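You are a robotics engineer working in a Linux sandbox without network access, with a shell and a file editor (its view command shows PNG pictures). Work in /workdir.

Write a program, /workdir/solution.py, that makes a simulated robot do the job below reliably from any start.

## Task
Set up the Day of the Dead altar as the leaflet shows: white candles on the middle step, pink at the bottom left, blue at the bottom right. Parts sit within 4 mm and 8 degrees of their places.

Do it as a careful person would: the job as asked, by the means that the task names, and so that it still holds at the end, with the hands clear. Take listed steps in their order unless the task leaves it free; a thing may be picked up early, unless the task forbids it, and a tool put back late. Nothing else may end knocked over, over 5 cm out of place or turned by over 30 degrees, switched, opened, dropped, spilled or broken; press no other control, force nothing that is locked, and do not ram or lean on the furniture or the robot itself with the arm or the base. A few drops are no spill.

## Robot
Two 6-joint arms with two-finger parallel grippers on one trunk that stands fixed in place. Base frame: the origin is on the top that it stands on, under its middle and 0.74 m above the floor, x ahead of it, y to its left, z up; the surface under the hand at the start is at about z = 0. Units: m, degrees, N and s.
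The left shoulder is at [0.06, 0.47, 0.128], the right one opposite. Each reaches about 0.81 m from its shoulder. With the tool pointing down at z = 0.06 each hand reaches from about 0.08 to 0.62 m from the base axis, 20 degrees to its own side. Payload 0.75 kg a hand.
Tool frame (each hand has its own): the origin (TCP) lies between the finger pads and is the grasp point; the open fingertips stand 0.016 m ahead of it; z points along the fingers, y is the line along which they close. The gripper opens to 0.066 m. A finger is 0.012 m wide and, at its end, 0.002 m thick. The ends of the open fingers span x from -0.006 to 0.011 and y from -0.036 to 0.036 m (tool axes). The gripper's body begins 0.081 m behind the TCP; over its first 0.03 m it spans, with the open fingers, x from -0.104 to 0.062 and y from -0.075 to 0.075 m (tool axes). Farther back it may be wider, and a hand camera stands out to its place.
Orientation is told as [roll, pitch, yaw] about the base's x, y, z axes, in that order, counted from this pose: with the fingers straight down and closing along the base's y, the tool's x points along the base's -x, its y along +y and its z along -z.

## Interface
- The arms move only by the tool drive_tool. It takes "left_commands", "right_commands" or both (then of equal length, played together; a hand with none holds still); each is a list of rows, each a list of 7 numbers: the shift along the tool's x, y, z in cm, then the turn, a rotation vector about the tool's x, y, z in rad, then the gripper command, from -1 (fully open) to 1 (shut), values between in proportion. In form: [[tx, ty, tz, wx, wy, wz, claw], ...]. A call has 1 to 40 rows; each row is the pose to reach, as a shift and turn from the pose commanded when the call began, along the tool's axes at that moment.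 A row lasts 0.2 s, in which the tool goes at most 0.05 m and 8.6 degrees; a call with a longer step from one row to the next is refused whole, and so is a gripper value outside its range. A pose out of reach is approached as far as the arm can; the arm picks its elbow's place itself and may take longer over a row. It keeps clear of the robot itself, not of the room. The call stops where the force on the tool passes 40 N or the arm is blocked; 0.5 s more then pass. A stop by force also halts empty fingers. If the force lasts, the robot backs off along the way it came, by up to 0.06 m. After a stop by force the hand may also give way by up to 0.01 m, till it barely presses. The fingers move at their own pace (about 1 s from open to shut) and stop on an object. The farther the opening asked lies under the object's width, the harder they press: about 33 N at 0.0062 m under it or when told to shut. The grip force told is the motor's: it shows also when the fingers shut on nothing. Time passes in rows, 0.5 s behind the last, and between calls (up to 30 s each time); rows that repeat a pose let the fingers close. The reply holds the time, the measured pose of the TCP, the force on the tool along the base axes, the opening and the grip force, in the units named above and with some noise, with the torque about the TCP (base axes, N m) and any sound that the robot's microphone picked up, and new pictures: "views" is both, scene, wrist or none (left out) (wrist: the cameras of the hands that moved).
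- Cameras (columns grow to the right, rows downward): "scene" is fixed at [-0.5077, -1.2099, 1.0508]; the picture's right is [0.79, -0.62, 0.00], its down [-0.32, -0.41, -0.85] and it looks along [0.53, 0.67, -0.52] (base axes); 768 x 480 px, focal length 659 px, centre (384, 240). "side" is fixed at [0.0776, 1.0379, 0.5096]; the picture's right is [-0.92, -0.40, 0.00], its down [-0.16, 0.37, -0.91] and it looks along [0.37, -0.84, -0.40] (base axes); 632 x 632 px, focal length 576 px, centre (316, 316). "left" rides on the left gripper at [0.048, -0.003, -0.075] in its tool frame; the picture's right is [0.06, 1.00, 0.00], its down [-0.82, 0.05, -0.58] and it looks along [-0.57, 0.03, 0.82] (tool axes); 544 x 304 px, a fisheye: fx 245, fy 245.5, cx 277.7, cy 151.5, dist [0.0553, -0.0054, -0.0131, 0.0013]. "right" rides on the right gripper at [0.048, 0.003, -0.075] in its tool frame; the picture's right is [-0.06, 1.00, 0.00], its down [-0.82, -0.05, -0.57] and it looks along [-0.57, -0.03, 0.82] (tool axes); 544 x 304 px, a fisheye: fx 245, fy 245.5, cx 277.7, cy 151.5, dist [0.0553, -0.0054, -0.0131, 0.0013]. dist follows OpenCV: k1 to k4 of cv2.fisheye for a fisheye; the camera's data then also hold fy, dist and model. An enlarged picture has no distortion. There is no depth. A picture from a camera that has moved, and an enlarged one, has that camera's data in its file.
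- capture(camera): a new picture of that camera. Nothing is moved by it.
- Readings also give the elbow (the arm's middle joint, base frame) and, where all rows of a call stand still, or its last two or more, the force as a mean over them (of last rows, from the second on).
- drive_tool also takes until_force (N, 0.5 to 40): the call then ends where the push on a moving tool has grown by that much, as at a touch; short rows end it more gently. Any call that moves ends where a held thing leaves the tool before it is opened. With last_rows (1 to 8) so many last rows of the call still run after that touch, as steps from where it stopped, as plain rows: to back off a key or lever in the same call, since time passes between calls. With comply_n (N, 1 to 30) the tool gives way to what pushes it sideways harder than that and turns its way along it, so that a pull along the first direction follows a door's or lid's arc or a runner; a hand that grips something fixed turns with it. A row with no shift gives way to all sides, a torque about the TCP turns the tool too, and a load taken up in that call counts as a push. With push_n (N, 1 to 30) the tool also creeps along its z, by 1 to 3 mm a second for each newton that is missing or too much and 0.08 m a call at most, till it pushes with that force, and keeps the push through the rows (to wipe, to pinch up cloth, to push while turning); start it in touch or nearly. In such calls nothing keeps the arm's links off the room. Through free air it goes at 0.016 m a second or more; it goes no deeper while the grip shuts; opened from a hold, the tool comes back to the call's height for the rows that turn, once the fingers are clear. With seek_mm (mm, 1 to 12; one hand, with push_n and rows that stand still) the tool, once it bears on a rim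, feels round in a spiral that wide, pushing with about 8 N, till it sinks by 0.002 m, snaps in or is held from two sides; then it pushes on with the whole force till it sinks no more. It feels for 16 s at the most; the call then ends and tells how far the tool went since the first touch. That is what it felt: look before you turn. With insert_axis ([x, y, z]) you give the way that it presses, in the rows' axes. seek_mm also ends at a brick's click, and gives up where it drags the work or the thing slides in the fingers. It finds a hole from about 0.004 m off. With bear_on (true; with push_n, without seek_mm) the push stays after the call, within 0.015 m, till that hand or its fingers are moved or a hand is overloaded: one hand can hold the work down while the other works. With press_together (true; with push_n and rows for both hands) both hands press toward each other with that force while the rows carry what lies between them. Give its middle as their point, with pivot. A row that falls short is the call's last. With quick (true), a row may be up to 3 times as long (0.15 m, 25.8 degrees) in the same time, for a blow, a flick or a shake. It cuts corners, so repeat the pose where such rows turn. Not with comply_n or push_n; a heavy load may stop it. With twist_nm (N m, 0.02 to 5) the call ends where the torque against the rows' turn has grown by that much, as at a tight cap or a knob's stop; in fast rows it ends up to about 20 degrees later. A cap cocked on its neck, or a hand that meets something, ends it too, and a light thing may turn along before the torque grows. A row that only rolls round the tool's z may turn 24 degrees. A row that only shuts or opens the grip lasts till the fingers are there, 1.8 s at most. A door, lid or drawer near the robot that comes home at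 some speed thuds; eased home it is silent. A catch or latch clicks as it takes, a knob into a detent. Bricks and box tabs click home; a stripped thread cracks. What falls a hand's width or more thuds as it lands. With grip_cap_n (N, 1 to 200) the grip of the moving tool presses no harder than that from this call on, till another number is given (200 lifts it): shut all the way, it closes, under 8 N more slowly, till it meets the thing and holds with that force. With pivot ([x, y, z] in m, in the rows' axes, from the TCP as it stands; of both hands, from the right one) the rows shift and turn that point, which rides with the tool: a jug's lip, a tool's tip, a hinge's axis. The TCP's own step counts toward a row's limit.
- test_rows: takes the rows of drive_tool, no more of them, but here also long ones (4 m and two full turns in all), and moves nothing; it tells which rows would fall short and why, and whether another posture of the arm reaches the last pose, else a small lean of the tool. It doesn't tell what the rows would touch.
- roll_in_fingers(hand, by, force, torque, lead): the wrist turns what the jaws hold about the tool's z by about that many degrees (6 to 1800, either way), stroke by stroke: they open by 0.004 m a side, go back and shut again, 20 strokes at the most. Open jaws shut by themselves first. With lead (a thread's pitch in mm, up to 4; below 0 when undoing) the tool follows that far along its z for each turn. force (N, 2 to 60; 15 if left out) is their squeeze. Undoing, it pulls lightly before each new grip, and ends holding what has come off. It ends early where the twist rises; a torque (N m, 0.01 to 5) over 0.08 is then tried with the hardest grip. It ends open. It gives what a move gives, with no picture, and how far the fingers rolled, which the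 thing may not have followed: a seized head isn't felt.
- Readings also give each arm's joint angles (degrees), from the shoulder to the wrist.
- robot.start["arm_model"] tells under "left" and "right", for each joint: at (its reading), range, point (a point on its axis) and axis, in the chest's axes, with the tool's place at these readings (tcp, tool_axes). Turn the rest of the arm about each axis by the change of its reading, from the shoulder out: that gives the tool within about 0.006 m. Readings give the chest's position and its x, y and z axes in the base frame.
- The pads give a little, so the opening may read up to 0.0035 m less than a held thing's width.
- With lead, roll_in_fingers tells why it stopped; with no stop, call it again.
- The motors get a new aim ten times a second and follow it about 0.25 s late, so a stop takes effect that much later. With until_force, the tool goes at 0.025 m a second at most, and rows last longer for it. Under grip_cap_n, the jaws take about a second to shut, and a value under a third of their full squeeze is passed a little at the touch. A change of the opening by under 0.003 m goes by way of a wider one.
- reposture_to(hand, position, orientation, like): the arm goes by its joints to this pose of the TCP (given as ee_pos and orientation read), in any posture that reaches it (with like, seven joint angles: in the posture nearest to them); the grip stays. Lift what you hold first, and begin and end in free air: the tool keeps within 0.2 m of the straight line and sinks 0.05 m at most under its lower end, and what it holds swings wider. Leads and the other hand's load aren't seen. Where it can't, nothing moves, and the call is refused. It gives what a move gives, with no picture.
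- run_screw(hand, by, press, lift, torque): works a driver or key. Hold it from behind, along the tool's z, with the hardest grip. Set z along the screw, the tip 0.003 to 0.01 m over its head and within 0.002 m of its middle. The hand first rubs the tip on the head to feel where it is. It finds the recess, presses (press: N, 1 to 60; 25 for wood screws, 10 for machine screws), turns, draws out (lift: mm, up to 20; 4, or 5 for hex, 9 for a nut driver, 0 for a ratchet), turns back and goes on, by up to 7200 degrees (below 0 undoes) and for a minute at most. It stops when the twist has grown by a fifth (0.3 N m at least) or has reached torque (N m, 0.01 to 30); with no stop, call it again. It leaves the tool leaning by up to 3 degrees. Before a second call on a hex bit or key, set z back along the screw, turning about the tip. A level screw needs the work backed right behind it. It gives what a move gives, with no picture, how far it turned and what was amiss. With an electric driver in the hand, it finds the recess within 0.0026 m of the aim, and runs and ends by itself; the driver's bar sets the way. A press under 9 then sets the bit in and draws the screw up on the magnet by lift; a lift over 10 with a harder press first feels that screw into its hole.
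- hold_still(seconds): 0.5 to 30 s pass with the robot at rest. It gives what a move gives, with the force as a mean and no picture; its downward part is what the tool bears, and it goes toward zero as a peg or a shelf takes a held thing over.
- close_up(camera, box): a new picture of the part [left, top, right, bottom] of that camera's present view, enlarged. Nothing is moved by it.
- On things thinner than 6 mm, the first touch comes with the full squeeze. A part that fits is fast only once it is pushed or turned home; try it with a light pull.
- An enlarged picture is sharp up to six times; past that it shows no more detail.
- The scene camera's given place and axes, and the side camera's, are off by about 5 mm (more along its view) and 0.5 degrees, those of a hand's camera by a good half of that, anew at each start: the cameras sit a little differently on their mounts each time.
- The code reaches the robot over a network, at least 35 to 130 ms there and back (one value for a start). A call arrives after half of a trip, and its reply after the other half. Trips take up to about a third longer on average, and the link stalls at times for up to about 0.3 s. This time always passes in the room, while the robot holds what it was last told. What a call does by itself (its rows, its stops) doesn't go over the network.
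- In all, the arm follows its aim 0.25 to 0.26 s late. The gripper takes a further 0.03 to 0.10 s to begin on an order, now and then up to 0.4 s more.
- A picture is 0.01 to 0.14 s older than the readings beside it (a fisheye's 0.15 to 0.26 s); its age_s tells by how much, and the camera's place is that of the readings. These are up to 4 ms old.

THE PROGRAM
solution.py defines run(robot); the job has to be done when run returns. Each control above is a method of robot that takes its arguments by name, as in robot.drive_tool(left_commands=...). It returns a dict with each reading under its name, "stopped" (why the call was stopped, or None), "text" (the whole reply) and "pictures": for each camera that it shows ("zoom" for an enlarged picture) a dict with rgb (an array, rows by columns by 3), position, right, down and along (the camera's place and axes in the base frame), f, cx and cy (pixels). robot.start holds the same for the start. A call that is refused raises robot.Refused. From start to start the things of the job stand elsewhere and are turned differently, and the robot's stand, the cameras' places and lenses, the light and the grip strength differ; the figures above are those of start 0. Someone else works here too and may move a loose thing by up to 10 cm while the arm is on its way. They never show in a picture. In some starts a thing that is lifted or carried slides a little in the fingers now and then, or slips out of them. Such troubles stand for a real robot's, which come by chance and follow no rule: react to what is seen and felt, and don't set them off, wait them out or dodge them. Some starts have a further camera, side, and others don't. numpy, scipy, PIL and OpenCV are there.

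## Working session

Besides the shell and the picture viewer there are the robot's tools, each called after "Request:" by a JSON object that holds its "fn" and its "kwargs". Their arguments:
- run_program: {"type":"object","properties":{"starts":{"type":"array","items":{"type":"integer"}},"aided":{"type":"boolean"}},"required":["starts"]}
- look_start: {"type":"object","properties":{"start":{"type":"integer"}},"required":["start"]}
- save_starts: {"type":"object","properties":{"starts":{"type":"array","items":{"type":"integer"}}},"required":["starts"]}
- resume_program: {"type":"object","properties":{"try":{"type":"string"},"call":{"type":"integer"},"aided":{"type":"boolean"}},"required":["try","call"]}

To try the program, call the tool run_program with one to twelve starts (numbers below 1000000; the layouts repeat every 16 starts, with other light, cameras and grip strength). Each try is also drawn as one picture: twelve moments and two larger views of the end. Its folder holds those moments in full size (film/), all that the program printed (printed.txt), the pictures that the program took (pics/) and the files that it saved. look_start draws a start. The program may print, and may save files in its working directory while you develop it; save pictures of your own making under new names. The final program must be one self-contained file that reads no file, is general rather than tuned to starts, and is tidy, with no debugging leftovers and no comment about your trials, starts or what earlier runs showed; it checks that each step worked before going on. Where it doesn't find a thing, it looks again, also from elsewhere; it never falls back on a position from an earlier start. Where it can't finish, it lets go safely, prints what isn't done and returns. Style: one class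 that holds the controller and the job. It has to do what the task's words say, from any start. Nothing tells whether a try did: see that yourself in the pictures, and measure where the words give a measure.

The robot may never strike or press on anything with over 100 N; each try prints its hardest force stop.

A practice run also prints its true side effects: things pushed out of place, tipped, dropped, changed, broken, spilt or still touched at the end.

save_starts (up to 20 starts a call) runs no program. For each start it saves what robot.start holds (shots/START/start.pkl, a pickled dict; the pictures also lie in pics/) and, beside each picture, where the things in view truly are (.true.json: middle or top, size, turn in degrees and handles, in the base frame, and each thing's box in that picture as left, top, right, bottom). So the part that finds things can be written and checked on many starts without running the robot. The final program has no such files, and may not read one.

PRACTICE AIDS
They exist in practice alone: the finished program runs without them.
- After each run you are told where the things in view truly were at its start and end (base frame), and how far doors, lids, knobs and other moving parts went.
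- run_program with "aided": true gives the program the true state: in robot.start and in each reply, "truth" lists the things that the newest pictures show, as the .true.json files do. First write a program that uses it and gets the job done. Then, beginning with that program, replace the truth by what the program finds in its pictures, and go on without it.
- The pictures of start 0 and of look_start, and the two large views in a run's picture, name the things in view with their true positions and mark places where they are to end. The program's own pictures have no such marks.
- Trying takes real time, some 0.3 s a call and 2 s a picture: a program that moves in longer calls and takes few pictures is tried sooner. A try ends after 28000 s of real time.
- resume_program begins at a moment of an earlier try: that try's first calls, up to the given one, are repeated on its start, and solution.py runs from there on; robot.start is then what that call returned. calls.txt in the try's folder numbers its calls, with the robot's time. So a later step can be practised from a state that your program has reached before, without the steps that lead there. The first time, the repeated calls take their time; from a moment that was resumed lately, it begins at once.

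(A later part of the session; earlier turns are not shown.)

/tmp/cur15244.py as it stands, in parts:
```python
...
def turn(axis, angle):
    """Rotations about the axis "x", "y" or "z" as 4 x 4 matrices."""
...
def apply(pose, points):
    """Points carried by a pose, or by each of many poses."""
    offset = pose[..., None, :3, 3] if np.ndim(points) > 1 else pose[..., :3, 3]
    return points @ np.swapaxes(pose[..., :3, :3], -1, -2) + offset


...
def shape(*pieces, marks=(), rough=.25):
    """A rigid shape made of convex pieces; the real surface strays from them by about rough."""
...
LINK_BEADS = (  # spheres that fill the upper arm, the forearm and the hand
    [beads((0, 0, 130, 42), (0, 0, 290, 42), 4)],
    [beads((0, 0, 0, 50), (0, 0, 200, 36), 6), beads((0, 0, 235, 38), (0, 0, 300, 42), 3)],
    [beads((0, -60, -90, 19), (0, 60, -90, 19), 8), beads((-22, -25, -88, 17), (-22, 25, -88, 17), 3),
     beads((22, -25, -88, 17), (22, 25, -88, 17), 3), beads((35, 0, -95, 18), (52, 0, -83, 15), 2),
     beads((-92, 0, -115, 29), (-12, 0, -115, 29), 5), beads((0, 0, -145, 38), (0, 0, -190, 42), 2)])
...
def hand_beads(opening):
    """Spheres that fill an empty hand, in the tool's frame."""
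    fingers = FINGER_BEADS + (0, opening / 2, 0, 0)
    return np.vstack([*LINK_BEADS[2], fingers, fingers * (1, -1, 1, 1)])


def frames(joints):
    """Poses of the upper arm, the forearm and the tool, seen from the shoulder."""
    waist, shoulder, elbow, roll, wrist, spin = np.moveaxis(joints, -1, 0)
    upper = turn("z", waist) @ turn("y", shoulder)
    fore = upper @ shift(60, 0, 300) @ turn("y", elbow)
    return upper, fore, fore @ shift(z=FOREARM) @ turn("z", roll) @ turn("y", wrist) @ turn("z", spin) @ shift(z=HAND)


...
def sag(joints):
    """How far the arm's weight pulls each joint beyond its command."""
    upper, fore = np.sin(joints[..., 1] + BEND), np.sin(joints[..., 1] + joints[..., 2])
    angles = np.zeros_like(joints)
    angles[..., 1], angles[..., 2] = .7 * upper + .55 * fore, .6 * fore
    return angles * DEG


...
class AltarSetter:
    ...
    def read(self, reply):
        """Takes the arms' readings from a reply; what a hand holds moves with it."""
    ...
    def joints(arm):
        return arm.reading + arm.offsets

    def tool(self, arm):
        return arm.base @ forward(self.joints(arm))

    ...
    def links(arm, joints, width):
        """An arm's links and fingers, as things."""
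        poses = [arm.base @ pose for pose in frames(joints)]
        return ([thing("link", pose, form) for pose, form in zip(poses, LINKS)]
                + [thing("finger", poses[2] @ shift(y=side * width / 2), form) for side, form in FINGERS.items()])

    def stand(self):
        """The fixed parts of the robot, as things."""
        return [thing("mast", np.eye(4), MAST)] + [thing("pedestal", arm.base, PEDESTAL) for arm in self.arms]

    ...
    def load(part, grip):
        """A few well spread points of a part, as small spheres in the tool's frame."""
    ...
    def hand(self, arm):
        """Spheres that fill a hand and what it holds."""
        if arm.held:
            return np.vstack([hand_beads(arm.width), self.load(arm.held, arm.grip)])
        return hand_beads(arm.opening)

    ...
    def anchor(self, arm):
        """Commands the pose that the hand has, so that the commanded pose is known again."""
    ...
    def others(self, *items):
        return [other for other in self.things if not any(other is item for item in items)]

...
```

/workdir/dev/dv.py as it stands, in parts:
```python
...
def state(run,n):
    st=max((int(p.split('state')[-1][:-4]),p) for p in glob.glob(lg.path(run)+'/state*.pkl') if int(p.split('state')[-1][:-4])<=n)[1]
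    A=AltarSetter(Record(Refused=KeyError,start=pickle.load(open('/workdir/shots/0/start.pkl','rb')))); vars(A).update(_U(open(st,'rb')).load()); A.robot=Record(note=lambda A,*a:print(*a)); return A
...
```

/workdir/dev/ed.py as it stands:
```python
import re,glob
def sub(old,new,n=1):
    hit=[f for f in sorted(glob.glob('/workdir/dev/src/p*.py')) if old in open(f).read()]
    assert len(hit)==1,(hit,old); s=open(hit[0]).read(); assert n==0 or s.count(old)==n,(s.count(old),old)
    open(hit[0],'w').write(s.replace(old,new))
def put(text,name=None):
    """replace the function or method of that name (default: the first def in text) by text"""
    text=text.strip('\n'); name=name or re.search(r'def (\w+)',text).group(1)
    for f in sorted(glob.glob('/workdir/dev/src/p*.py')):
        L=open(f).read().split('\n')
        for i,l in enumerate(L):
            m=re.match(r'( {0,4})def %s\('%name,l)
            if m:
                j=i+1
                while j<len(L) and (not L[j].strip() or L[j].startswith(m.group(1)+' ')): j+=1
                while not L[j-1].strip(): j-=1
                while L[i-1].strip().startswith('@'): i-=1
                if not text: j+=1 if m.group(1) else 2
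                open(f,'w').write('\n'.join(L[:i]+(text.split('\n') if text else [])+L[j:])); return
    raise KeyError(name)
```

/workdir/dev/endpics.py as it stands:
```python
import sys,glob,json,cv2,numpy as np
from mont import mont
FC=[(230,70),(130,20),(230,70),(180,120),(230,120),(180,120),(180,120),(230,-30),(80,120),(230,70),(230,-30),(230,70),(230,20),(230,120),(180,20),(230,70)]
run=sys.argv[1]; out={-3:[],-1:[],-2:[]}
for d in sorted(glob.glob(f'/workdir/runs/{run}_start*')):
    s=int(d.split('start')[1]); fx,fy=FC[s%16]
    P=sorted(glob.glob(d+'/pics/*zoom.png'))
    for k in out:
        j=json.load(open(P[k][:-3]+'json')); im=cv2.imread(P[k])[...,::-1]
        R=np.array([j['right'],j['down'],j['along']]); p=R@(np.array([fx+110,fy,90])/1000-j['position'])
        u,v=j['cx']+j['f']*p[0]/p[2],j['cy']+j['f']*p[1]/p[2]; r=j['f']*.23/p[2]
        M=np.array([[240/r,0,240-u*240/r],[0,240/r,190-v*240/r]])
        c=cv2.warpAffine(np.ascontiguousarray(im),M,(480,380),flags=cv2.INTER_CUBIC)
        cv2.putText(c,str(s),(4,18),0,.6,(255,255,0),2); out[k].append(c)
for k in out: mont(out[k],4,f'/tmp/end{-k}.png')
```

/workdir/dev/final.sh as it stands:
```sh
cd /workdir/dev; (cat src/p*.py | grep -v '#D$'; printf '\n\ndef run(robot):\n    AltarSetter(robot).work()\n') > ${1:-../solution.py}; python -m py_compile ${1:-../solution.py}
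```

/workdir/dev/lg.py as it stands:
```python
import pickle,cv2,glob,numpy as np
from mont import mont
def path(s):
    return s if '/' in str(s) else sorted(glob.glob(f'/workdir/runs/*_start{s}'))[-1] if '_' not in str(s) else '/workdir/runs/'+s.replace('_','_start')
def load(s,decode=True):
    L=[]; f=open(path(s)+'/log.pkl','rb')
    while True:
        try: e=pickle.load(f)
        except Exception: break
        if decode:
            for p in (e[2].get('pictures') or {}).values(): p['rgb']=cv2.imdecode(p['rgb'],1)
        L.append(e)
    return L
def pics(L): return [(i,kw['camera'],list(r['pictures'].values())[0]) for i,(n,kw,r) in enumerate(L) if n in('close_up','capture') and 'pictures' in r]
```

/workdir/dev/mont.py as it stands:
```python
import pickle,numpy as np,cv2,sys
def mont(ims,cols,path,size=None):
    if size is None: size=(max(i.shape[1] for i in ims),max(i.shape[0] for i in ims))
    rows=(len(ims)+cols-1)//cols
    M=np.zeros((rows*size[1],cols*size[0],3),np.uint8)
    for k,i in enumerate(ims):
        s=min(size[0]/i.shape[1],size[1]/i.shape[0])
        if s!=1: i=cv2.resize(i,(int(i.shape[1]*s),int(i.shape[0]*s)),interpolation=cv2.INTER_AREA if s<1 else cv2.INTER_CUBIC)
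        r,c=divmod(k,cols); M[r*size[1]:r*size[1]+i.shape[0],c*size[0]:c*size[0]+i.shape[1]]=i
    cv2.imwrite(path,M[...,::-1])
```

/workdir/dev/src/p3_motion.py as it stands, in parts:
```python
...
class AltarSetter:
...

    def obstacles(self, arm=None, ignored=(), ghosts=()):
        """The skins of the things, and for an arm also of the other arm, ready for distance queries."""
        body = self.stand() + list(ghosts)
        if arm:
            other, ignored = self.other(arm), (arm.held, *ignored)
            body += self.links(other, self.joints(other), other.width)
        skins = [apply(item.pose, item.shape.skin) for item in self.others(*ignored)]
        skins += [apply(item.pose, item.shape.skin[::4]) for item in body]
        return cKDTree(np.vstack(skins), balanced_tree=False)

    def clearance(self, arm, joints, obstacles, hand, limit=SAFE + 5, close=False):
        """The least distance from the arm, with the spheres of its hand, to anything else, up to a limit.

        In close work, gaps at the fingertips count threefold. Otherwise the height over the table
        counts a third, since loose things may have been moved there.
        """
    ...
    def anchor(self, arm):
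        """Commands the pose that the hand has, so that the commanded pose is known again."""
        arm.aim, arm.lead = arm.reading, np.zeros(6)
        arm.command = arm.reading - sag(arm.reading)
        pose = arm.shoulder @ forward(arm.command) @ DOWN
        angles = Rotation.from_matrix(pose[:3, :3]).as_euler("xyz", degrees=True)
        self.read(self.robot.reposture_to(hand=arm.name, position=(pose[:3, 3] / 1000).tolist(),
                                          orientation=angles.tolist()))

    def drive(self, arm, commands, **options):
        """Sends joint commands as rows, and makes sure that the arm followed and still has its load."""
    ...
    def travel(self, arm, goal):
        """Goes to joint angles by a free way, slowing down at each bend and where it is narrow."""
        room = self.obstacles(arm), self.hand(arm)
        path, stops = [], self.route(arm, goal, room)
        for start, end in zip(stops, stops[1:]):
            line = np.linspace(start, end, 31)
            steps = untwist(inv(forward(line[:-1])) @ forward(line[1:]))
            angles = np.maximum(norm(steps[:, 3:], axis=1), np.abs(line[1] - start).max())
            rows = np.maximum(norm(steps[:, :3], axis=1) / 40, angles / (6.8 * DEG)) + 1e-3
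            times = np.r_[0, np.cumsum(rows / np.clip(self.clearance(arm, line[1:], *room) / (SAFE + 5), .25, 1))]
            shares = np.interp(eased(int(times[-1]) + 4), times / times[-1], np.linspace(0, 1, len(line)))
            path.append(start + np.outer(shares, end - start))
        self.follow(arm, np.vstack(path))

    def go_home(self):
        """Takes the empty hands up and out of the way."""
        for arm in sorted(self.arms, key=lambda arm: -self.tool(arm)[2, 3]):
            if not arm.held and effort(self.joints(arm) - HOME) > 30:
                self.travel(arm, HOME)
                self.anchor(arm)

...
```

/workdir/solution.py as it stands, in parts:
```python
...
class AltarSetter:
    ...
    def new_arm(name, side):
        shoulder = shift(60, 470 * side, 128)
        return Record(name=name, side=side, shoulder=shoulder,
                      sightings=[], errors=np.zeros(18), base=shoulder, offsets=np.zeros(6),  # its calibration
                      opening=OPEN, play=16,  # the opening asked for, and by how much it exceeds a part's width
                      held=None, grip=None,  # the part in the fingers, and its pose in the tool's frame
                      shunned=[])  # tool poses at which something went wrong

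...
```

```bash
cd /workdir/dev; cp -r src src_v3; python - <<'E'
from ed import *
put('''
    def obstacles(self, arm=None, ignored=(), ghosts=()):
        """The skins of the things, and for an arm also of the other arm, ready for distance queries.

        The robot keeps its arms apart by their readings, so the other arm also counts where it is read to be.
        """
        body = self.stand() + list(ghosts)
        if arm:
            other, ignored = self.other(arm), (arm.held, *ignored)
            as_read = Record(base=arm.base @ turn("z", arm.offsets[0]) @ inv(arm.shoulder) @ other.shoulder)
            body += self.links(other, self.joints(other), other.width) + self.links(as_read, other.reading, 0)[:3]
        skins = [apply(item.pose, item.shape.skin) for item in self.others(*ignored)]
        skins += [apply(item.pose, item.shape.skin[::4]) for item in body]
        return cKDTree(np.vstack(skins), balanced_tree=False)
''')
sub('''        arm.aim, arm.lead = arm.reading, np.zeros(6)
        arm.command = arm.reading - sag(arm.reading)
''','''        arm.aim, arm.lead, arm.adrift = arm.reading, np.zeros(6), True
        arm.command = arm.reading - sag(arm.reading)
''')
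sub('''                                          orientation=angles.tolist()))
''','''                                          orientation=angles.tolist()))
        arm.adrift = False  # it stays adrift if the robot refuses, as it does close to the other arm
''')
sub('''        room = self.obstacles(arm), self.hand(arm)
''','''        if arm.adrift:
            with suppress(self.robot.Refused):
                self.anchor(arm)
        room = self.obstacles(arm), self.hand(arm)
''')
sub('''sorted(self.arms, key=lambda arm: -self.tool(arm)[2, 3])''','''sorted(self.arms, key=lambda arm: (arm.adrift, -self.tool(arm)[2, 3]))''')
E
cat > mg.py <<'E'
from dv import *
# how near the as-read ghost comes at the rest poses of logged runs, against the true other arm
for run in sys.argv[1:]:
    L=lg.load(run,False); A=state(run,10**4); A.things=[]; R=[]
    for a in A.arms: a.held=None
    for n,(name,kw,r) in enumerate(L):
        if name!='drive_tool' or 'left_ee_pos' not in r: continue
        A.read(r); arm=A.arms['right_commands' in kw]; o=A.other(arm)
        P=np.vstack([np.c_[apply(arm.base@p,g[:,:3]),g[:,3]] for p,g in zip(frames(A.joints(arm)),[np.vstack(x) for x in LINK_BEADS[:2]]+[hand_beads(arm.width)])])
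        g=Record(base=arm.base@turn('z',arm.offsets[0])@inv(arm.shoulder)@o.shoulder)
        d=[(cdist(P[:,:3],np.vstack([apply(t.pose,t.shape.skin[::4]) for t in B]))-P[:,3:]).min() for B in (A.links(o,A.joints(o),o.width),A.links(g,o.reading,0)[:3])]
        if d[1]<25 and d[1]<d[0]: R.append((n,round(d[0]),round(d[1])))
    print(run,len(R),sorted(R,key=lambda r:r[2])[:5],flush=True)
E
(python - 028_95 028_96 028_97 028_98 028_99 028_100 026_91 026_92 < mg.py > /tmp/am1.txt 2>&1) & python - 028_101 028_102 028_103 028_104 028_105 028_106 026_93 026_94 < mg.py > /tmp/am2.txt 2>&1; wait; cat /tmp/am1.txt /tmp/am2.txt
```

```text
028_95 0 []
028_96 4 [(97, 5, 2), (98, 18, 8), (95, 13, 9), (92, 26, 14)]
028_97 0 []
028_98 0 []
028_99 4 [(114, 7, 5), (115, 21, 11), (109, 26, 12), (282, 26, 12)]
028_100 0 []
026_91 3 [(130, 14, 11), (133, 17, 14), (127, 28, 24)]
026_92 0 []
028_101 1 [(95, 28, 24)]
028_102 1 [(150, 20, 19)]
028_103 0 []
028_104 0 []
028_105 0 []
028_106 0 []
026_93 0 []
026_94 0 []
```

```bash
cd /workdir/dev; sh final.sh; cp ../solution.py final_v4.py; awk 'length>120' ../solution.py; grep -n -E "#D|self\.log|open\(|pickle|truth" ../solution.py; grep -n adrift ../solution.py | cut -c1-120; python - <<'E'
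from ed import *
sub('''                      shunned=[])  # tool poses at which something went wrong''','''                      adrift=True,  # whether its commanded pose is unknown
                      shunned=[])  # tool poses at which something went wrong''')
E
sh final.sh; cp ../solution.py final_v4.py
```

```text
845:        arm.aim, arm.lead, arm.adrift = arm.reading, np.zeros(6), True
851:        arm.adrift = False  # it stays adrift if the robot refuses, as it does close to the other arm
888:        if arm.adrift:
905:        for arm in sorted(self.arms, key=lambda arm: (arm.adrift, -self.tool(arm)[2, 3])):
```

Request:
{"fn": "run_program", "kwargs": {"starts": [412,413,414,415,416,418,419,420,423,427,428,435]}}

```text
start 412: the program ran to its end; ended at 1247 s after 484 calls; force stops 0; side effects: none; picture: runs/044_start412/film.png
truly, at the start (base frame, m): wooden cross middle [0.465, -0.287, 0.084], turned -92.0 degrees; clay candlestick middle [0.307, 0.251, 0.022], turned 31.0 degrees; altar candle middle [0.392, -0.209, 0.052], turned -92.0 degrees; clay candlestick middle [0.102, 0.18, 0.022], turned -102.0 degrees; altar candle middle [0.389, -0.309, 0.052], turned -92.0 degrees; clay candlestick middle [0.204, 0.054, 0.022], turned 174.0 degrees; altar candle middle [0.387, -0.359, 0.052], turned -92.0 degrees; clay candlestick middle [0.224, 0.326, 0.022], turned -29.0 degrees; altar candle middle [0.391, -0.259, 0.052], turned -92.0 degrees; bud vase middle [0.252, 0.405, 0.029], turned 98.0 degrees; paper marigold middle [0.586, -0.321, 0.014], turned -147.0 degrees; bud vase middle [0.435, 0.255, 0.029], turned 165.0 degrees; paper marigold middle [0.611, -0.192, 0.014], turned 107.0 degrees; cane arch middle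 [0.51, 0.367, 0.117], turned -92.0 degrees; vine ring middle [0.604, -0.037, 0.008], turned 145.0 degrees; gourd bowl middle [0.412, -0.526, 0.021], turned 124.0 degrees
truly, at the end (base frame, m): wooden cross middle [0.46, 0.02, 0.136], turned 90.0 degrees; clay candlestick middle [0.279, 0.155, 0.049], turned -38.0 degrees; altar candle middle [0.377, 0.115, 0.127], turned 5.0 degrees; clay candlestick middle [0.376, -0.076, 0.081], turned -119.0 degrees; altar candle middle [0.376, -0.076, 0.127], turned -115.0 degrees; clay candlestick middle [0.376, 0.114, 0.081], turned 142.0 degrees; altar candle middle [0.279, 0.155, 0.095], turned -134.0 degrees; clay candlestick middle [0.281, -0.115, 0.049], turned -166.0 degrees; altar candle middle [0.281, -0.115, 0.095], turned -69.0 degrees; bud vase middle [0.451, 0.09, 0.12], turned -129.0 degrees; paper marigold middle [0.452, 0.09, 0.157], turned 99.0 degrees; bud vase middle [0.452, -0.051, 0.12], turned -137.0 degrees; paper marigold middle [0.451, -0.052, 0.157], turned 131.0 degrees; cane arch middle [0.49, 0.02, 0.169], turned -90.0 degrees; vine ring middle [0.376, 0.02, 0.067], turned -51.0 degrees; gourd bowl middle [0.376, 0.02, 0.088], turned -144.0 degrees
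Setback: things have been moved
Setback: the fingers missed the candlestick
The altar is set up.

start 413: the program ran to its end; ended at 1494 s after 591 calls; force stops 0; side effects: none; picture: runs/044_start413/film.png
truly, at the start (base frame, m): wooden cross middle [0.408, -0.155, 0.084], turned -78.0 degrees; clay candlestick middle [0.209, 0.077, 0.022], turned 18.0 degrees; altar candle middle [0.319, -0.098, 0.052], turned -78.0 degrees; clay candlestick middle [0.194, 0.334, 0.022], turned 38.0 degrees; altar candle middle [0.34, -0.196, 0.052], turned -78.0 degrees; clay candlestick middle [0.566, 0.143, 0.022], turned 45.0 degrees; altar candle middle [0.351, -0.245, 0.052], turned -78.0 degrees; clay candlestick middle [0.399, 0.355, 0.022], turned 152.0 degrees; altar candle middle [0.329, -0.147, 0.052], turned -78.0 degrees; bud vase middle [0.182, 0.559, 0.029], turned 18.0 degrees; paper marigold middle [0.513, -0.167, 0.014], turned -4.0 degrees; bud vase middle [0.334, 0.479, 0.029], turned -40.0 degrees; paper marigold middle [0.618, -0.063, 0.014], turned -112.0 degrees; cane arch middle [0.526, 0.47, 0.117], turned -90.0 degrees; vine ring middle [0.232, 0.424, 0.008], turned 86.0 degrees; gourd bowl middle [0.119, -0.038, 0.021], turned -85.0 degrees
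truly, at the end (base frame, m): wooden cross middle [0.46, 0.12, 0.136], turned 89.0 degrees; clay candlestick middle [0.375, 0.024, 0.081], turned 8.0 degrees; altar candle middle [0.376, 0.214, 0.127], turned -56.0 degrees; clay candlestick middle [0.28, 0.255, 0.049], turned 35.0 degrees; altar candle middle [0.375, 0.025, 0.127], turned -106.0 degrees; clay candlestick middle [0.279, -0.015, 0.049], turned 63.0 degrees; altar candle middle [0.28, 0.255, 0.095], turned -143.0 degrees; clay candlestick middle [0.376, 0.215, 0.081], turned 91.0 degrees; altar candle middle [0.28, -0.015, 0.095], turned -65.0 degrees; bud vase middle [0.452, 0.19, 0.12], turned -178.0 degrees; paper marigold middle [0.453, 0.189, 0.157], turned 13.0 degrees; bud vase middle [0.453, 0.05, 0.12], turned 91.0 degrees; paper marigold middle [0.453, 0.05, 0.157], turned 137.0 degrees; cane arch middle [0.49, 0.12, 0.169], turned -90.0 degrees; vine ring middle [0.374, 0.121, 0.067], turned 13.0 degrees; gourd bowl middle [0.374, 0.121, 0.088], turned -60.0 degrees
Setback: things have been moved
The altar is set up.

start 414: the program ran to its end; ended at 1147 s after 456 calls; force stops 0; side effects: none; picture: runs/044_start414/film.png
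truly, at the start (base frame, m): wooden cross middle [0.439, -0.284, 0.084], turned -81.0 degrees; clay candlestick middle [0.311, 0.514, 0.022], turned 106.0 degrees; altar candle middle [0.354, -0.221, 0.052], turned -81.0 degrees; clay candlestick middle [0.073, 0.265, 0.022], turned -140.0 degrees; altar candle middle [0.369, -0.32, 0.052], turned -81.0 degrees; clay candlestick middle [0.257, 0.314, 0.022], turned 115.0 degrees; altar candle middle [0.377, -0.369, 0.052], turned -81.0 degrees; clay candlestick middle [0.134, 0.17, 0.022], turned 86.0 degrees; altar candle middle [0.362, -0.271, 0.052], turned -81.0 degrees; bud vase middle [0.238, 0.409, 0.029], turned 51.0 degrees; paper marigold middle [0.041, -0.129, 0.014], turned 84.0 degrees; bud vase middle [0.143, 0.236, 0.029], turned -2.0 degrees; paper marigold middle [0.57, -0.142, 0.014], turned 171.0 degrees; cane arch middle [0.471, 0.39, 0.117], turned -88.0 degrees; vine ring middle [0.547, -0.025, 0.008], turned 102.0 degrees; gourd bowl middle [0.243, -0.398, 0.021], turned -107.0 degrees
truly, at the end (base frame, m): wooden cross middle [0.41, 0.02, 0.136], turned -90.0 degrees; clay candlestick middle [0.325, -0.075, 0.081], turned 125.0 degrees; altar candle middle [0.326, 0.115, 0.127], turned 30.0 degrees; clay candlestick middle [0.23, -0.115, 0.049], turned 125.0 degrees; altar candle middle [0.325, -0.074, 0.127], turned -91.0 degrees; clay candlestick middle [0.229, 0.155, 0.049], turned 100.0 degrees; altar candle middle [0.229, 0.155, 0.095], turned 14.0 degrees; clay candlestick middle [0.326, 0.115, 0.081], turned 85.0 degrees; altar candle middle [0.23, -0.114, 0.095], turned -52.0 degrees; bud vase middle [0.402, 0.089, 0.12], turned -176.0 degrees; paper marigold middle [0.403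, 0.088, 0.157], turned 112.0 degrees; bud vase middle [0.403, -0.05, 0.12], turned -59.0 degrees; paper marigold middle [0.404, -0.049, 0.157], turned 152.0 degrees; cane arch middle [0.44, 0.02, 0.169], turned -90.0 degrees; vine ring middle [0.325, 0.019, 0.067], turned 9.0 degrees; gourd bowl middle [0.325, 0.018, 0.088], turned 41.0 degrees
Setback: things have been moved
The altar is set up.

start 415: the program ran to its end; ended at 1142 s after 464 calls; force stops 0; side effects: none; picture: runs/044_start415/film.png
truly, at the start (base frame, m): wooden cross middle [0.526, -0.232, 0.084], turned -87.0 degrees; clay candlestick middle [0.409, 0.416, 0.022], turned 25.0 degrees; altar candle middle [0.447, -0.161, 0.052], turned -87.0 degrees; clay candlestick middle [0.438, 0.569, 0.022], turned 87.0 degrees; altar candle middle [0.453, -0.261, 0.052], turned -87.0 degrees; clay candlestick middle [0.611, 0.077, 0.022], turned 91.0 degrees; altar candle middle [0.456, -0.311, 0.052], turned -87.0 degrees; clay candlestick middle [0.32, 0.337, 0.022], turned -67.0 degrees; altar candle middle [0.45, -0.211, 0.052], turned -87.0 degrees; bud vase middle [0.45, 0.497, 0.029], turned 16.0 degrees; paper marigold middle [0.314, -0.142, 0.013], turned 115.0 degrees; bud vase middle [0.175, 0.343, 0.029], turned -67.0 degrees; paper marigold middle [0.114, -0.091, 0.014], turned 70.0 degrees; cane arch middle [0.515, 0.405, 0.117], turned -90.0 degrees; vine ring middle [0.411, 0.302, 0.008], turned -69.0 degrees; gourd bowl middle [0.227, -0.357, 0.021], turned 9.0 degrees
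truly, at the end (base frame, m): wooden cross middle [0.46, 0.07, 0.136], turned 88.0 degrees; clay candlestick middle [0.281, -0.065, 0.049], turned -19.0 degrees; altar candle middle [0.376, 0.165, 0.127], turned -17.0 degrees; clay candlestick middle [0.375, -0.025, 0.081], turned 89.0 degrees; altar candle middle [0.376, -0.025, 0.127], turned -104.0 degrees; clay candlestick middle [0.377, 0.165, 0.081], turned 0.0 degrees; altar candle middle [0.28, 0.206, 0.095], turned 25.0 degrees; clay candlestick middle [0.28, 0.205, 0.049], turned -88.0 degrees; altar candle middle [0.281, -0.065, 0.095], turned -53.0 degrees; bud vase middle [0.452, -0.001, 0.12], turned -26.0 degrees; paper marigold middle [0.452, -0.001, 0.157], turned 93.0 degrees; bud vase middle [0.453, 0.139, 0.12], turned -172.0 degrees; paper marigold middle [0.453, 0.138, 0.157], turned 106.0 degrees; cane arch middle [0.49, 0.069, 0.169], turned -90.0 degrees; vine ring middle [0.376, 0.071, 0.067], turned 98.0 degrees; gourd bowl middle [0.376, 0.07, 0.088], turned 143.0 degrees
The altar is set up.

start 416: the program ran to its end; ended at 1336 s after 512 calls; force stops 0; side effects: none; picture: runs/044_start416/film.png
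truly, at the start (base frame, m): wooden cross middle [0.46, -0.274, 0.084], turned -62.0 degrees; clay candlestick middle [0.356, 0.316, 0.022], turned 100.0 degrees; altar candle middle [0.359, -0.242, 0.052], turned -62.0 degrees; clay candlestick middle [0.117, 0.228, 0.022], turned 128.0 degrees; altar candle middle [0.405, -0.331, 0.052], turned -62.0 degrees; clay candlestick middle [0.297, 0.457, 0.022], turned -173.0 degrees; altar candle middle [0.429, -0.375, 0.052], turned -62.0 degrees; clay candlestick middle [0.199, 0.293, 0.022], turned 178.0 degrees; altar candle middle [0.382, -0.287, 0.052], turned -62.0 degrees; bud vase middle [0.293, 0.538, 0.029], turned 17.0 degrees; paper marigold middle [0.536, -0.383, 0.013], turned 163.0 degrees; bud vase middle [0.407, 0.502, 0.029], turned -172.0 degrees; paper marigold middle [0.666, -0.046, 0.014], turned 90.0 degrees; cane arch middle [0.507, 0.428, 0.117], turned -91.0 degrees; vine ring middle [0.6, 0.125, 0.008], turned 144.0 degrees; gourd bowl middle [0.212, -0.315, 0.021], turned 22.0 degrees
truly, at the end (base frame, m): wooden cross middle [0.46, 0.07, 0.136], turned 89.0 degrees; clay candlestick middle [0.375, 0.165, 0.081], turned 56.0 degrees; altar candle middle [0.375, 0.165, 0.127], turned 44.0 degrees; clay candlestick middle [0.375, -0.025, 0.081], turned -114.0 degrees; altar candle middle [0.375, -0.024, 0.127], turned 44.0 degrees; clay candlestick middle [0.282, 0.205, 0.049], turned 143.0 degrees; altar candle middle [0.282, 0.206, 0.095], turned -105.0 degrees; clay candlestick middle [0.279, -0.064, 0.049], turned 148.0 degrees; altar candle middle [0.279, -0.064, 0.095], turned -38.0 degrees; bud vase middle [0.453, 0.139, 0.12], turned 110.0 degrees; paper marigold middle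 [0.455, -0.002, 0.157], turned 150.0 degrees; bud vase middle [0.453, -0.001, 0.12], turned -94.0 degrees; paper marigold middle [0.452, 0.138, 0.157], turned 75.0 degrees; cane arch middle [0.49, 0.069, 0.169], turned -90.0 degrees; vine ring middle [0.376, 0.071, 0.067], turned -169.0 degrees; gourd bowl middle [0.376, 0.071, 0.088], turned 132.0 degrees
Setback: the right arm stopped: the tamal slipped out
The altar is set up.

start 418: the program ran to its end; ended at 1134 s after 436 calls; force stops 0; side effects: none; picture: runs/044_start418/film.png
truly, at the start (base frame, m): wooden cross middle [0.436, -0.225, 0.084], turned -96.0 degrees; clay candlestick middle [0.214, 0.283, 0.022], turned 3.0 degrees; altar candle middle [0.369, -0.142, 0.052], turned -96.0 degrees; clay candlestick middle [0.238, 0.353, 0.022], turned -23.0 degrees; altar candle middle [0.359, -0.242, 0.052], turned -96.0 degrees; clay candlestick middle [0.313, 0.321, 0.022], turned 145.0 degrees; altar candle middle [0.353, -0.292, 0.052], turned -96.0 degrees; clay candlestick middle [0.354, 0.577, 0.022], turned -152.0 degrees; altar candle middle [0.364, -0.192, 0.052], turned -96.0 degrees; bud vase middle [0.218, 0.536, 0.029], turned -39.0 degrees; paper marigold middle [0.681, -0.277, 0.014], turned 29.0 degrees; bud vase middle [0.349, 0.447, 0.029], turned -23.0 degrees; paper marigold middle [0.604, -0.12, 0.013], turned -16.0 degrees; cane arch middle [0.517, 0.442, 0.117], turned -92.0 degrees; vine ring middle [0.603, -0.001, 0.008], turned 13.0 degrees; gourd bowl middle [0.402, -0.479, 0.021], turned -24.0 degrees
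truly, at the end (base frame, m): wooden cross middle [0.46, 0.07, 0.136], turned 89.0 degrees; clay candlestick middle [0.279, 0.206, 0.049], turned 4.0 degrees; altar candle middle [0.374, 0.164, 0.127], turned -103.0 degrees; clay candlestick middle [0.281, -0.065, 0.049], turned 171.0 degrees; altar candle middle [0.375, -0.025, 0.127], turned -108.0 degrees; clay candlestick middle [0.375, -0.025, 0.081], turned 85.0 degrees; altar candle middle [0.279, 0.206, 0.095], turned -154.0 degrees; clay candlestick middle [0.374, 0.164, 0.081], turned 121.0 degrees; altar candle middle [0.281, -0.065, 0.095], turned -71.0 degrees; bud vase middle [0.451, 0.139, 0.12], turned 52.0 degrees; paper marigold middle [0.452, 0.14, 0.157], turned 80.0 degrees; bud vase middle [0.453, 0.0, 0.12], turned 64.0 degrees; paper marigold middle [0.451, 0.001, 0.157], turned 58.0 degrees; cane arch middle [0.49, 0.07, 0.169], turned -90.0 degrees; vine ring middle [0.375, 0.071, 0.067], turned -153.0 degrees; gourd bowl middle [0.375, 0.071, 0.088], turned 95.0 degrees
The altar is set up.

start 419: the program ran to its end; ended at 1150 s after 447 calls; force stops 0; side effects: none; picture: runs/044_start419/film.png
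truly, at the start (base frame, m): wooden cross middle [0.449, -0.184, 0.084], turned -87.0 degrees; clay candlestick middle [0.112, 0.04, 0.022], turned -152.0 degrees; altar candle middle [0.371, -0.112, 0.052], turned -87.0 degrees; clay candlestick middle [0.311, 0.436, 0.022], turned 54.0 degrees; altar candle middle [0.376, -0.212, 0.052], turned -87.0 degrees; clay candlestick middle [0.049, 0.172, 0.022], turned 107.0 degrees; altar candle middle [0.378, -0.262, 0.052], turned -87.0 degrees; clay candlestick middle [0.139, 0.58, 0.022], turned -44.0 degrees; altar candle middle [0.373, -0.162, 0.052], turned -87.0 degrees; bud vase middle [0.275, 0.33, 0.029], turned 118.0 degrees; paper marigold middle [0.177, -0.279, 0.014], turned -135.0 degrees; bud vase middle [0.489, 0.268, 0.029], turned 168.0 degrees; paper marigold middle [0.303, -0.351, 0.013], turned -115.0 degrees; cane arch middle [0.483, 0.45, 0.117], turned -94.0 degrees; vine ring middle [0.502, 0.17, 0.008], turned 165.0 degrees; gourd bowl middle [0.199, -0.133, 0.021], turned -88.0 degrees
truly, at the end (base frame, m): wooden cross middle [0.41, 0.12, 0.136], turned -90.0 degrees; clay candlestick middle [0.325, 0.216, 0.081], turned -137.0 degrees; altar candle middle [0.325, 0.216, 0.127], turned -92.0 degrees; clay candlestick middle [0.229, 0.257, 0.049], turned 9.0 degrees; altar candle middle [0.325, 0.024, 0.127], turned -106.0 degrees; clay candlestick middle [0.325, 0.024, 0.081], turned -177.0 degrees; altar candle middle [0.23, 0.256, 0.095], turned -134.0 degrees; clay candlestick middle [0.23, -0.016, 0.049], turned 93.0 degrees; altar candle middle [0.23, -0.016, 0.095], turned -59.0 degrees; bud vase middle [0.403, 0.189, 0.12], turned -134.0 degrees; paper marigold middle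 [0.403, 0.19, 0.157], turned 110.0 degrees; bud vase middle [0.402, 0.05, 0.12], turned -43.0 degrees; paper marigold middle [0.402, 0.05, 0.157], turned 87.0 degrees; cane arch middle [0.44, 0.12, 0.169], turned -90.0 degrees; vine ring middle [0.326, 0.121, 0.067], turned 177.0 degrees; gourd bowl middle [0.326, 0.122, 0.088], turned -52.0 degrees
The altar is set up.

start 420: the program ran to its end; ended at 1266 s after 496 calls; force stops 0; side effects: none; picture: runs/044_start420/film.png
truly, at the start (base frame, m): wooden cross middle [0.495, -0.205, 0.084], turned -90.0 degrees; clay candlestick middle [0.205, 0.113, 0.022], turned 23.0 degrees; altar candle middle [0.42, -0.129, 0.052], turned -90.0 degrees; clay candlestick middle [0.323, 0.311, 0.022], turned 143.0 degrees; altar candle middle [0.42, -0.23, 0.052], turned -90.0 degrees; clay candlestick middle [0.401, 0.477, 0.022], turned -180.0 degrees; altar candle middle [0.42, -0.28, 0.052], turned -90.0 degrees; clay candlestick middle [0.423, 0.613, 0.022], turned -80.0 degrees; altar candle middle [0.42, -0.18, 0.052], turned -90.0 degrees; bud vase middle [0.292, 0.506, 0.029], turned 89.0 degrees; paper marigold middle [0.446, -0.094, 0.032], turned -150.0 degrees; bud vase middle [0.189, 0.266, 0.029], turned -115.0 degrees; paper marigold middle [0.489, -0.397, 0.014], turned 54.0 degrees; cane arch middle [0.516, 0.443, 0.117], turned -94.0 degrees; vine ring middle [0.326, 0.605, 0.008], turned -36.0 degrees; gourd bowl middle [0.311, -0.339, 0.021], turned -114.0 degrees
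truly, at the end (base frame, m): wooden cross middle [0.46, 0.12, 0.136], turned 88.0 degrees; clay candlestick middle [0.28, 0.256, 0.049], turned 9.0 degrees; altar candle middle [0.376, 0.214, 0.127], turned -111.0 degrees; clay candlestick middle [0.28, -0.015, 0.049], turned 158.0 degrees; altar candle middle [0.375, 0.026, 0.127], turned -108.0 degrees; clay candlestick middle [0.375, 0.025, 0.081], turned -16.0 degrees; altar candle middle [0.281, 0.256, 0.095], turned -116.0 degrees; clay candlestick middle [0.376, 0.214, 0.081], turned -172.0 degrees; altar candle middle [0.281, -0.014, 0.095], turned -74.0 degrees; bud vase middle [0.453, 0.19, 0.12], turned -169.0 degrees; paper marigold middle [0.453, 0.189, 0.157], turned -76.0 degrees; bud vase middle [0.453, 0.05, 0.12], turned -131.0 degrees; paper marigold middle [0.452, 0.05, 0.157], turned 104.0 degrees; cane arch middle [0.49, 0.12, 0.169], turned -90.0 degrees; vine ring middle [0.373, 0.121, 0.067], turned -86.0 degrees; gourd bowl middle [0.373, 0.12, 0.088], turned 7.0 degrees
The altar is set up.

start 423: the program ran to its end; ended at 1194 s after 452 calls; force stops 0; side effects: none; picture: runs/044_start423/film.png
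truly, at the start (base frame, m): wooden cross middle [0.552, -0.365, 0.084], turned -86.0 degrees; clay candlestick middle [0.146, 0.252, 0.022], turned 54.0 degrees; altar candle middle [0.473, -0.295, 0.052], turned -86.0 degrees; clay candlestick middle [0.148, 0.35, 0.022], turned -149.0 degrees; altar candle middle [0.479, -0.395, 0.052], turned -86.0 degrees; clay candlestick middle [0.276, 0.181, 0.022], turned 69.0 degrees; altar candle middle [0.482, -0.445, 0.052], turned -86.0 degrees; clay candlestick middle [0.406, 0.473, 0.022], turned -127.0 degrees; altar candle middle [0.476, -0.345, 0.052], turned -86.0 degrees; bud vase middle [0.062, 0.244, 0.029], turned 23.0 degrees; paper marigold middle [0.562, -0.196, 0.014], turned 176.0 degrees; bud vase middle [0.389, 0.191, 0.029], turned 52.0 degrees; paper marigold middle [0.364, -0.379, 0.014], turned 149.0 degrees; cane arch middle [0.523, 0.322, 0.117], turned -97.0 degrees; vine ring middle [0.641, -0.077, 0.008], turned 155.0 degrees; gourd bowl middle [0.251, -0.347, 0.021], turned -50.0 degrees
truly, at the end (base frame, m): wooden cross middle [0.46, -0.03, 0.136], turned -88.0 degrees; clay candlestick middle [0.279, 0.105, 0.049], turned 26.0 degrees; altar candle middle [0.376, 0.065, 0.127], turned -12.0 degrees; clay candlestick middle [0.28, -0.165, 0.049], turned 86.0 degrees; altar candle middle [0.376, -0.125, 0.127], turned -119.0 degrees; clay candlestick middle [0.375, 0.065, 0.081], turned 54.0 degrees; altar candle middle [0.279, 0.105, 0.095], turned -57.0 degrees; clay candlestick middle [0.376, -0.126, 0.081], turned 111.0 degrees; altar candle middle [0.281, -0.164, 0.095], turned -41.0 degrees; bud vase middle [0.452, 0.041, 0.12], turned -98.0 degrees; paper marigold middle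 [0.45, -0.102, 0.157], turned 130.0 degrees; bud vase middle [0.452, -0.1, 0.12], turned 159.0 degrees; paper marigold middle [0.452, 0.041, 0.157], turned 92.0 degrees; cane arch middle [0.49, -0.03, 0.169], turned -90.0 degrees; vine ring middle [0.375, -0.03, 0.067], turned -44.0 degrees; gourd bowl middle [0.374, -0.03, 0.088], turned 44.0 degrees
Setback: things have been moved
Setback: the fingers missed the tamal
The altar is set up.

start 427: the program ran to its end; ended at 1319 s after 489 calls; force stops 0; side effects: none; picture: runs/044_start427/film.png
truly, at the start (base frame, m): wooden cross middle [0.484, -0.236, 0.084], turned -91.0 degrees; clay candlestick middle [0.358, 0.522, 0.022], turned 120.0 degrees; altar candle middle [0.41, -0.16, 0.052], turned -91.0 degrees; clay candlestick middle [0.347, 0.287, 0.022], turned 146.0 degrees; altar candle middle [0.408, -0.26, 0.052], turned -91.0 degrees; clay candlestick middle [0.349, 0.405, 0.022], turned -55.0 degrees; altar candle middle [0.407, -0.31, 0.052], turned -91.0 degrees; clay candlestick middle [0.145, 0.323, 0.022], turned -35.0 degrees; altar candle middle [0.409, -0.21, 0.052], turned -91.0 degrees; bud vase middle [0.239, 0.305, 0.029], turned 119.0 degrees; paper marigold middle [0.416, -0.416, 0.014], turned 89.0 degrees; bud vase middle [0.448, 0.445, 0.029], turned 0.0 degrees; paper marigold middle [0.601, -0.22, 0.014], turned -165.0 degrees; cane arch middle [0.532, 0.433, 0.117], turned -88.0 degrees; vine ring middle [0.447, 0.327, 0.008], turned -81.0 degrees; gourd bowl middle [0.2, -0.318, 0.021], turned 133.0 degrees
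truly, at the end (base frame, m): wooden cross middle [0.46, 0.07, 0.136], turned 90.0 degrees; clay candlestick middle [0.281, 0.205, 0.049], turned 61.0 degrees; altar candle middle [0.374, 0.163, 0.127], turned 1.0 degrees; clay candlestick middle [0.374, 0.163, 0.081], turned 130.0 degrees; altar candle middle [0.375, -0.024, 0.127], turned -105.0 degrees; clay candlestick middle [0.374, -0.025, 0.081], turned -114.0 degrees; altar candle middle [0.281, 0.205, 0.095], turned -137.0 degrees; clay candlestick middle [0.279, -0.064, 0.049], turned -177.0 degrees; altar candle middle [0.28, -0.064, 0.095], turned -64.0 degrees; bud vase middle [0.453, 0.138, 0.12], turned -91.0 degrees; paper marigold middle [0.452, 0.139, 0.157], turned 108.0 degrees; bud vase middle [0.453, 0.0, 0.12], turned 57.0 degrees; paper marigold middle [0.453, 0.0, 0.157], turned 165.0 degrees; cane arch middle [0.49, 0.07, 0.169], turned -90.0 degrees; vine ring middle [0.376, 0.069, 0.067], turned 112.0 degrees; gourd bowl middle [0.376, 0.069, 0.088], turned -104.0 degrees
Setback: the fingers missed the tamal
Setback: things have been moved
Setback: things have been moved
The altar is set up.

start 428: the program ran to its end; ended at 1375 s after 508 calls; force stops 0; side effects: none; picture: runs/044_start428/film.png
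truly, at the start (base frame, m): wooden cross middle [0.465, -0.287, 0.084], turned -92.0 degrees; clay candlestick middle [0.307, 0.251, 0.022], turned 31.0 degrees; altar candle middle [0.392, -0.209, 0.052], turned -92.0 degrees; clay candlestick middle [0.102, 0.18, 0.022], turned -102.0 degrees; altar candle middle [0.389, -0.309, 0.052], turned -92.0 degrees; clay candlestick middle [0.204, 0.054, 0.022], turned 174.0 degrees; altar candle middle [0.387, -0.359, 0.052], turned -92.0 degrees; clay candlestick middle [0.224, 0.326, 0.022], turned -29.0 degrees; altar candle middle [0.391, -0.259, 0.052], turned -92.0 degrees; bud vase middle [0.252, 0.405, 0.029], turned 98.0 degrees; paper marigold middle [0.586, -0.321, 0.014], turned -147.0 degrees; bud vase middle [0.435, 0.255, 0.029], turned 165.0 degrees; paper marigold middle [0.611, -0.192, 0.014], turned 107.0 degrees; cane arch middle [0.51, 0.367, 0.117], turned -92.0 degrees; vine ring middle [0.604, -0.037, 0.008], turned 145.0 degrees; gourd bowl middle [0.412, -0.526, 0.021], turned 124.0 degrees
truly, at the end (base frame, m): wooden cross middle [0.46, 0.02, 0.136], turned 90.0 degrees; clay candlestick middle [0.374, 0.114, 0.081], turned 0.0 degrees; altar candle middle [0.375, 0.114, 0.127], turned 5.0 degrees; clay candlestick middle [0.28, 0.154, 0.049], turned -87.0 degrees; altar candle middle [0.375, -0.075, 0.127], turned -118.0 degrees; clay candlestick middle [0.375, -0.075, 0.081], turned -141.0 degrees; altar candle middle [0.281, 0.155, 0.095], turned 32.0 degrees; clay candlestick middle [0.28, -0.116, 0.049], turned 43.0 degrees; altar candle middle [0.281, -0.115, 0.095], turned -66.0 degrees; bud vase middle [0.452, 0.089, 0.12], turned -142.0 degrees; paper marigold middle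 [0.452, 0.088, 0.157], turned 115.0 degrees; bud vase middle [0.453, -0.05, 0.12], turned -135.0 degrees; paper marigold middle [0.453, -0.05, 0.157], turned 130.0 degrees; cane arch middle [0.49, 0.02, 0.169], turned -90.0 degrees; vine ring middle [0.375, 0.02, 0.067], turned -53.0 degrees; gourd bowl middle [0.375, 0.02, 0.088], turned -145.0 degrees
Setback: things have been moved
Setback: the fingers missed the plate
Setback: the left arm stopped: the tamal slipped out
The altar is set up.

start 435: the program ran to its end; ended at 1164 s after 446 calls; force stops 0; side effects: none; picture: runs/044_start435/film.png
truly, at the start (base frame, m): wooden cross middle [0.449, -0.184, 0.084], turned -87.0 degrees; clay candlestick middle [0.112, 0.04, 0.022], turned -152.0 degrees; altar candle middle [0.371, -0.112, 0.052], turned -87.0 degrees; clay candlestick middle [0.311, 0.436, 0.022], turned 54.0 degrees; altar candle middle [0.376, -0.212, 0.052], turned -87.0 degrees; clay candlestick middle [0.049, 0.172, 0.022], turned 107.0 degrees; altar candle middle [0.378, -0.262, 0.052], turned -87.0 degrees; clay candlestick middle [0.139, 0.58, 0.022], turned -44.0 degrees; altar candle middle [0.373, -0.162, 0.052], turned -87.0 degrees; bud vase middle [0.275, 0.33, 0.029], turned 118.0 degrees; paper marigold middle [0.177, -0.279, 0.014], turned -135.0 degrees; bud vase middle [0.489, 0.268, 0.029], turned 168.0 degrees; paper marigold middle [0.303, -0.351, 0.013], turned -115.0 degrees; cane arch middle [0.483, 0.45, 0.117], turned -94.0 degrees; vine ring middle [0.502, 0.17, 0.008], turned 165.0 degrees; gourd bowl middle [0.199, -0.133, 0.021], turned -88.0 degrees
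truly, at the end (base frame, m): wooden cross middle [0.41, 0.12, 0.136], turned 89.0 degrees; clay candlestick middle [0.325, 0.214, 0.081], turned -137.0 degrees; altar candle middle [0.325, 0.214, 0.127], turned -85.0 degrees; clay candlestick middle [0.231, 0.254, 0.049], turned 11.0 degrees; altar candle middle [0.325, 0.025, 0.127], turned -104.0 degrees; clay candlestick middle [0.325, 0.025, 0.081], turned 167.0 degrees; altar candle middle [0.231, 0.255, 0.095], turned -141.0 degrees; clay candlestick middle [0.229, -0.014, 0.049], turned 90.0 degrees; altar candle middle [0.229, -0.014, 0.095], turned -59.0 degrees; bud vase middle [0.403, 0.189, 0.12], turned -134.0 degrees; paper marigold middle [0.403, 0.189, 0.157], turned 104.0 degrees; bud vase middle [0.403, 0.05, 0.12], turned -43.0 degrees; paper marigold middle [0.403, 0.05, 0.157], turned 89.0 degrees; cane arch middle [0.44, 0.12, 0.169], turned -90.0 degrees; vine ring middle [0.324, 0.119, 0.067], turned 179.0 degrees; gourd bowl middle [0.323, 0.12, 0.088], turned -62.0 degrees
The altar is set up.
```

```bash
cd /workdir && cmp solution.py dev/final_v4.py && echo same; cd dev && python - 044 < endpics.py; python - 044 < endxy.py
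```

```text
same
412 tamal 2.5 mm (from plate 1.9) -2.8 deg | plate 0.6 | [ 2.5 -0.2] [ 0.6 -0.1] bowl at [375.7  20.2]
413 tamal 2.9 mm (from plate 1.7) -1.9 deg | plate 1.5 | [1.5 2.5] [0.2 1.5] bowl at [374.9 121.2]
414 tamal 2.4 mm (from plate 0.6) -0.6 deg | plate 1.8 | [2.4 0.3] [1.7 0.2] bowl at [325.1  19.1]
415 tamal 4.2 mm (from plate 2.2) -1.7 deg | plate 2.0 | [4.2 0.1] [ 2.  -0.1] bowl at [375.8  70.9]
416 tamal 3.3 mm (from plate 2.1) -2.1 deg | plate 1.6 | [ 3.1 -1.2] [ 1.  -1.3] bowl at [375.9  71.5]
418 tamal 0.5 mm (from plate 0.6) 0.7 deg | plate 1.0 | [ 0.5 -0. ] [ 1.  -0.4] bowl at [374.9  71. ]
419 tamal 1.8 mm (from plate 0.7) -2.8 deg | plate 1.1 | [1.8 0.1] [1.1 0.1] bowl at [326.3 121.4]
420 tamal 1.3 mm (from plate 0.6) 1.5 deg | plate 0.7 | [0.6 1.2] [0.2 0.6] bowl at [373.9 120.8]
423 tamal 2.7 mm (from plate 1.7) 2.5 deg | plate 1.0 | [2.5 0.8] [1. 0.] bowl at [374.8 -29.9]
427 tamal 2.7 mm (from plate 2.3) -2.1 deg | plate 1.4 | [ 2.7 -0.5] [1. 1.] bowl at [376.1  68.8]
428 tamal 2.5 mm (from plate 2.5) -1.5 deg | plate 1.4 | [2.5 0.2] [0.2 1.4] bowl at [375.   20.4]
435 tamal 1.1 mm (from plate 0.5) -1.6 deg | plate 1.3 | [0.2 1.1] [-0.3  1.3] bowl at [323.7 119.1]
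```

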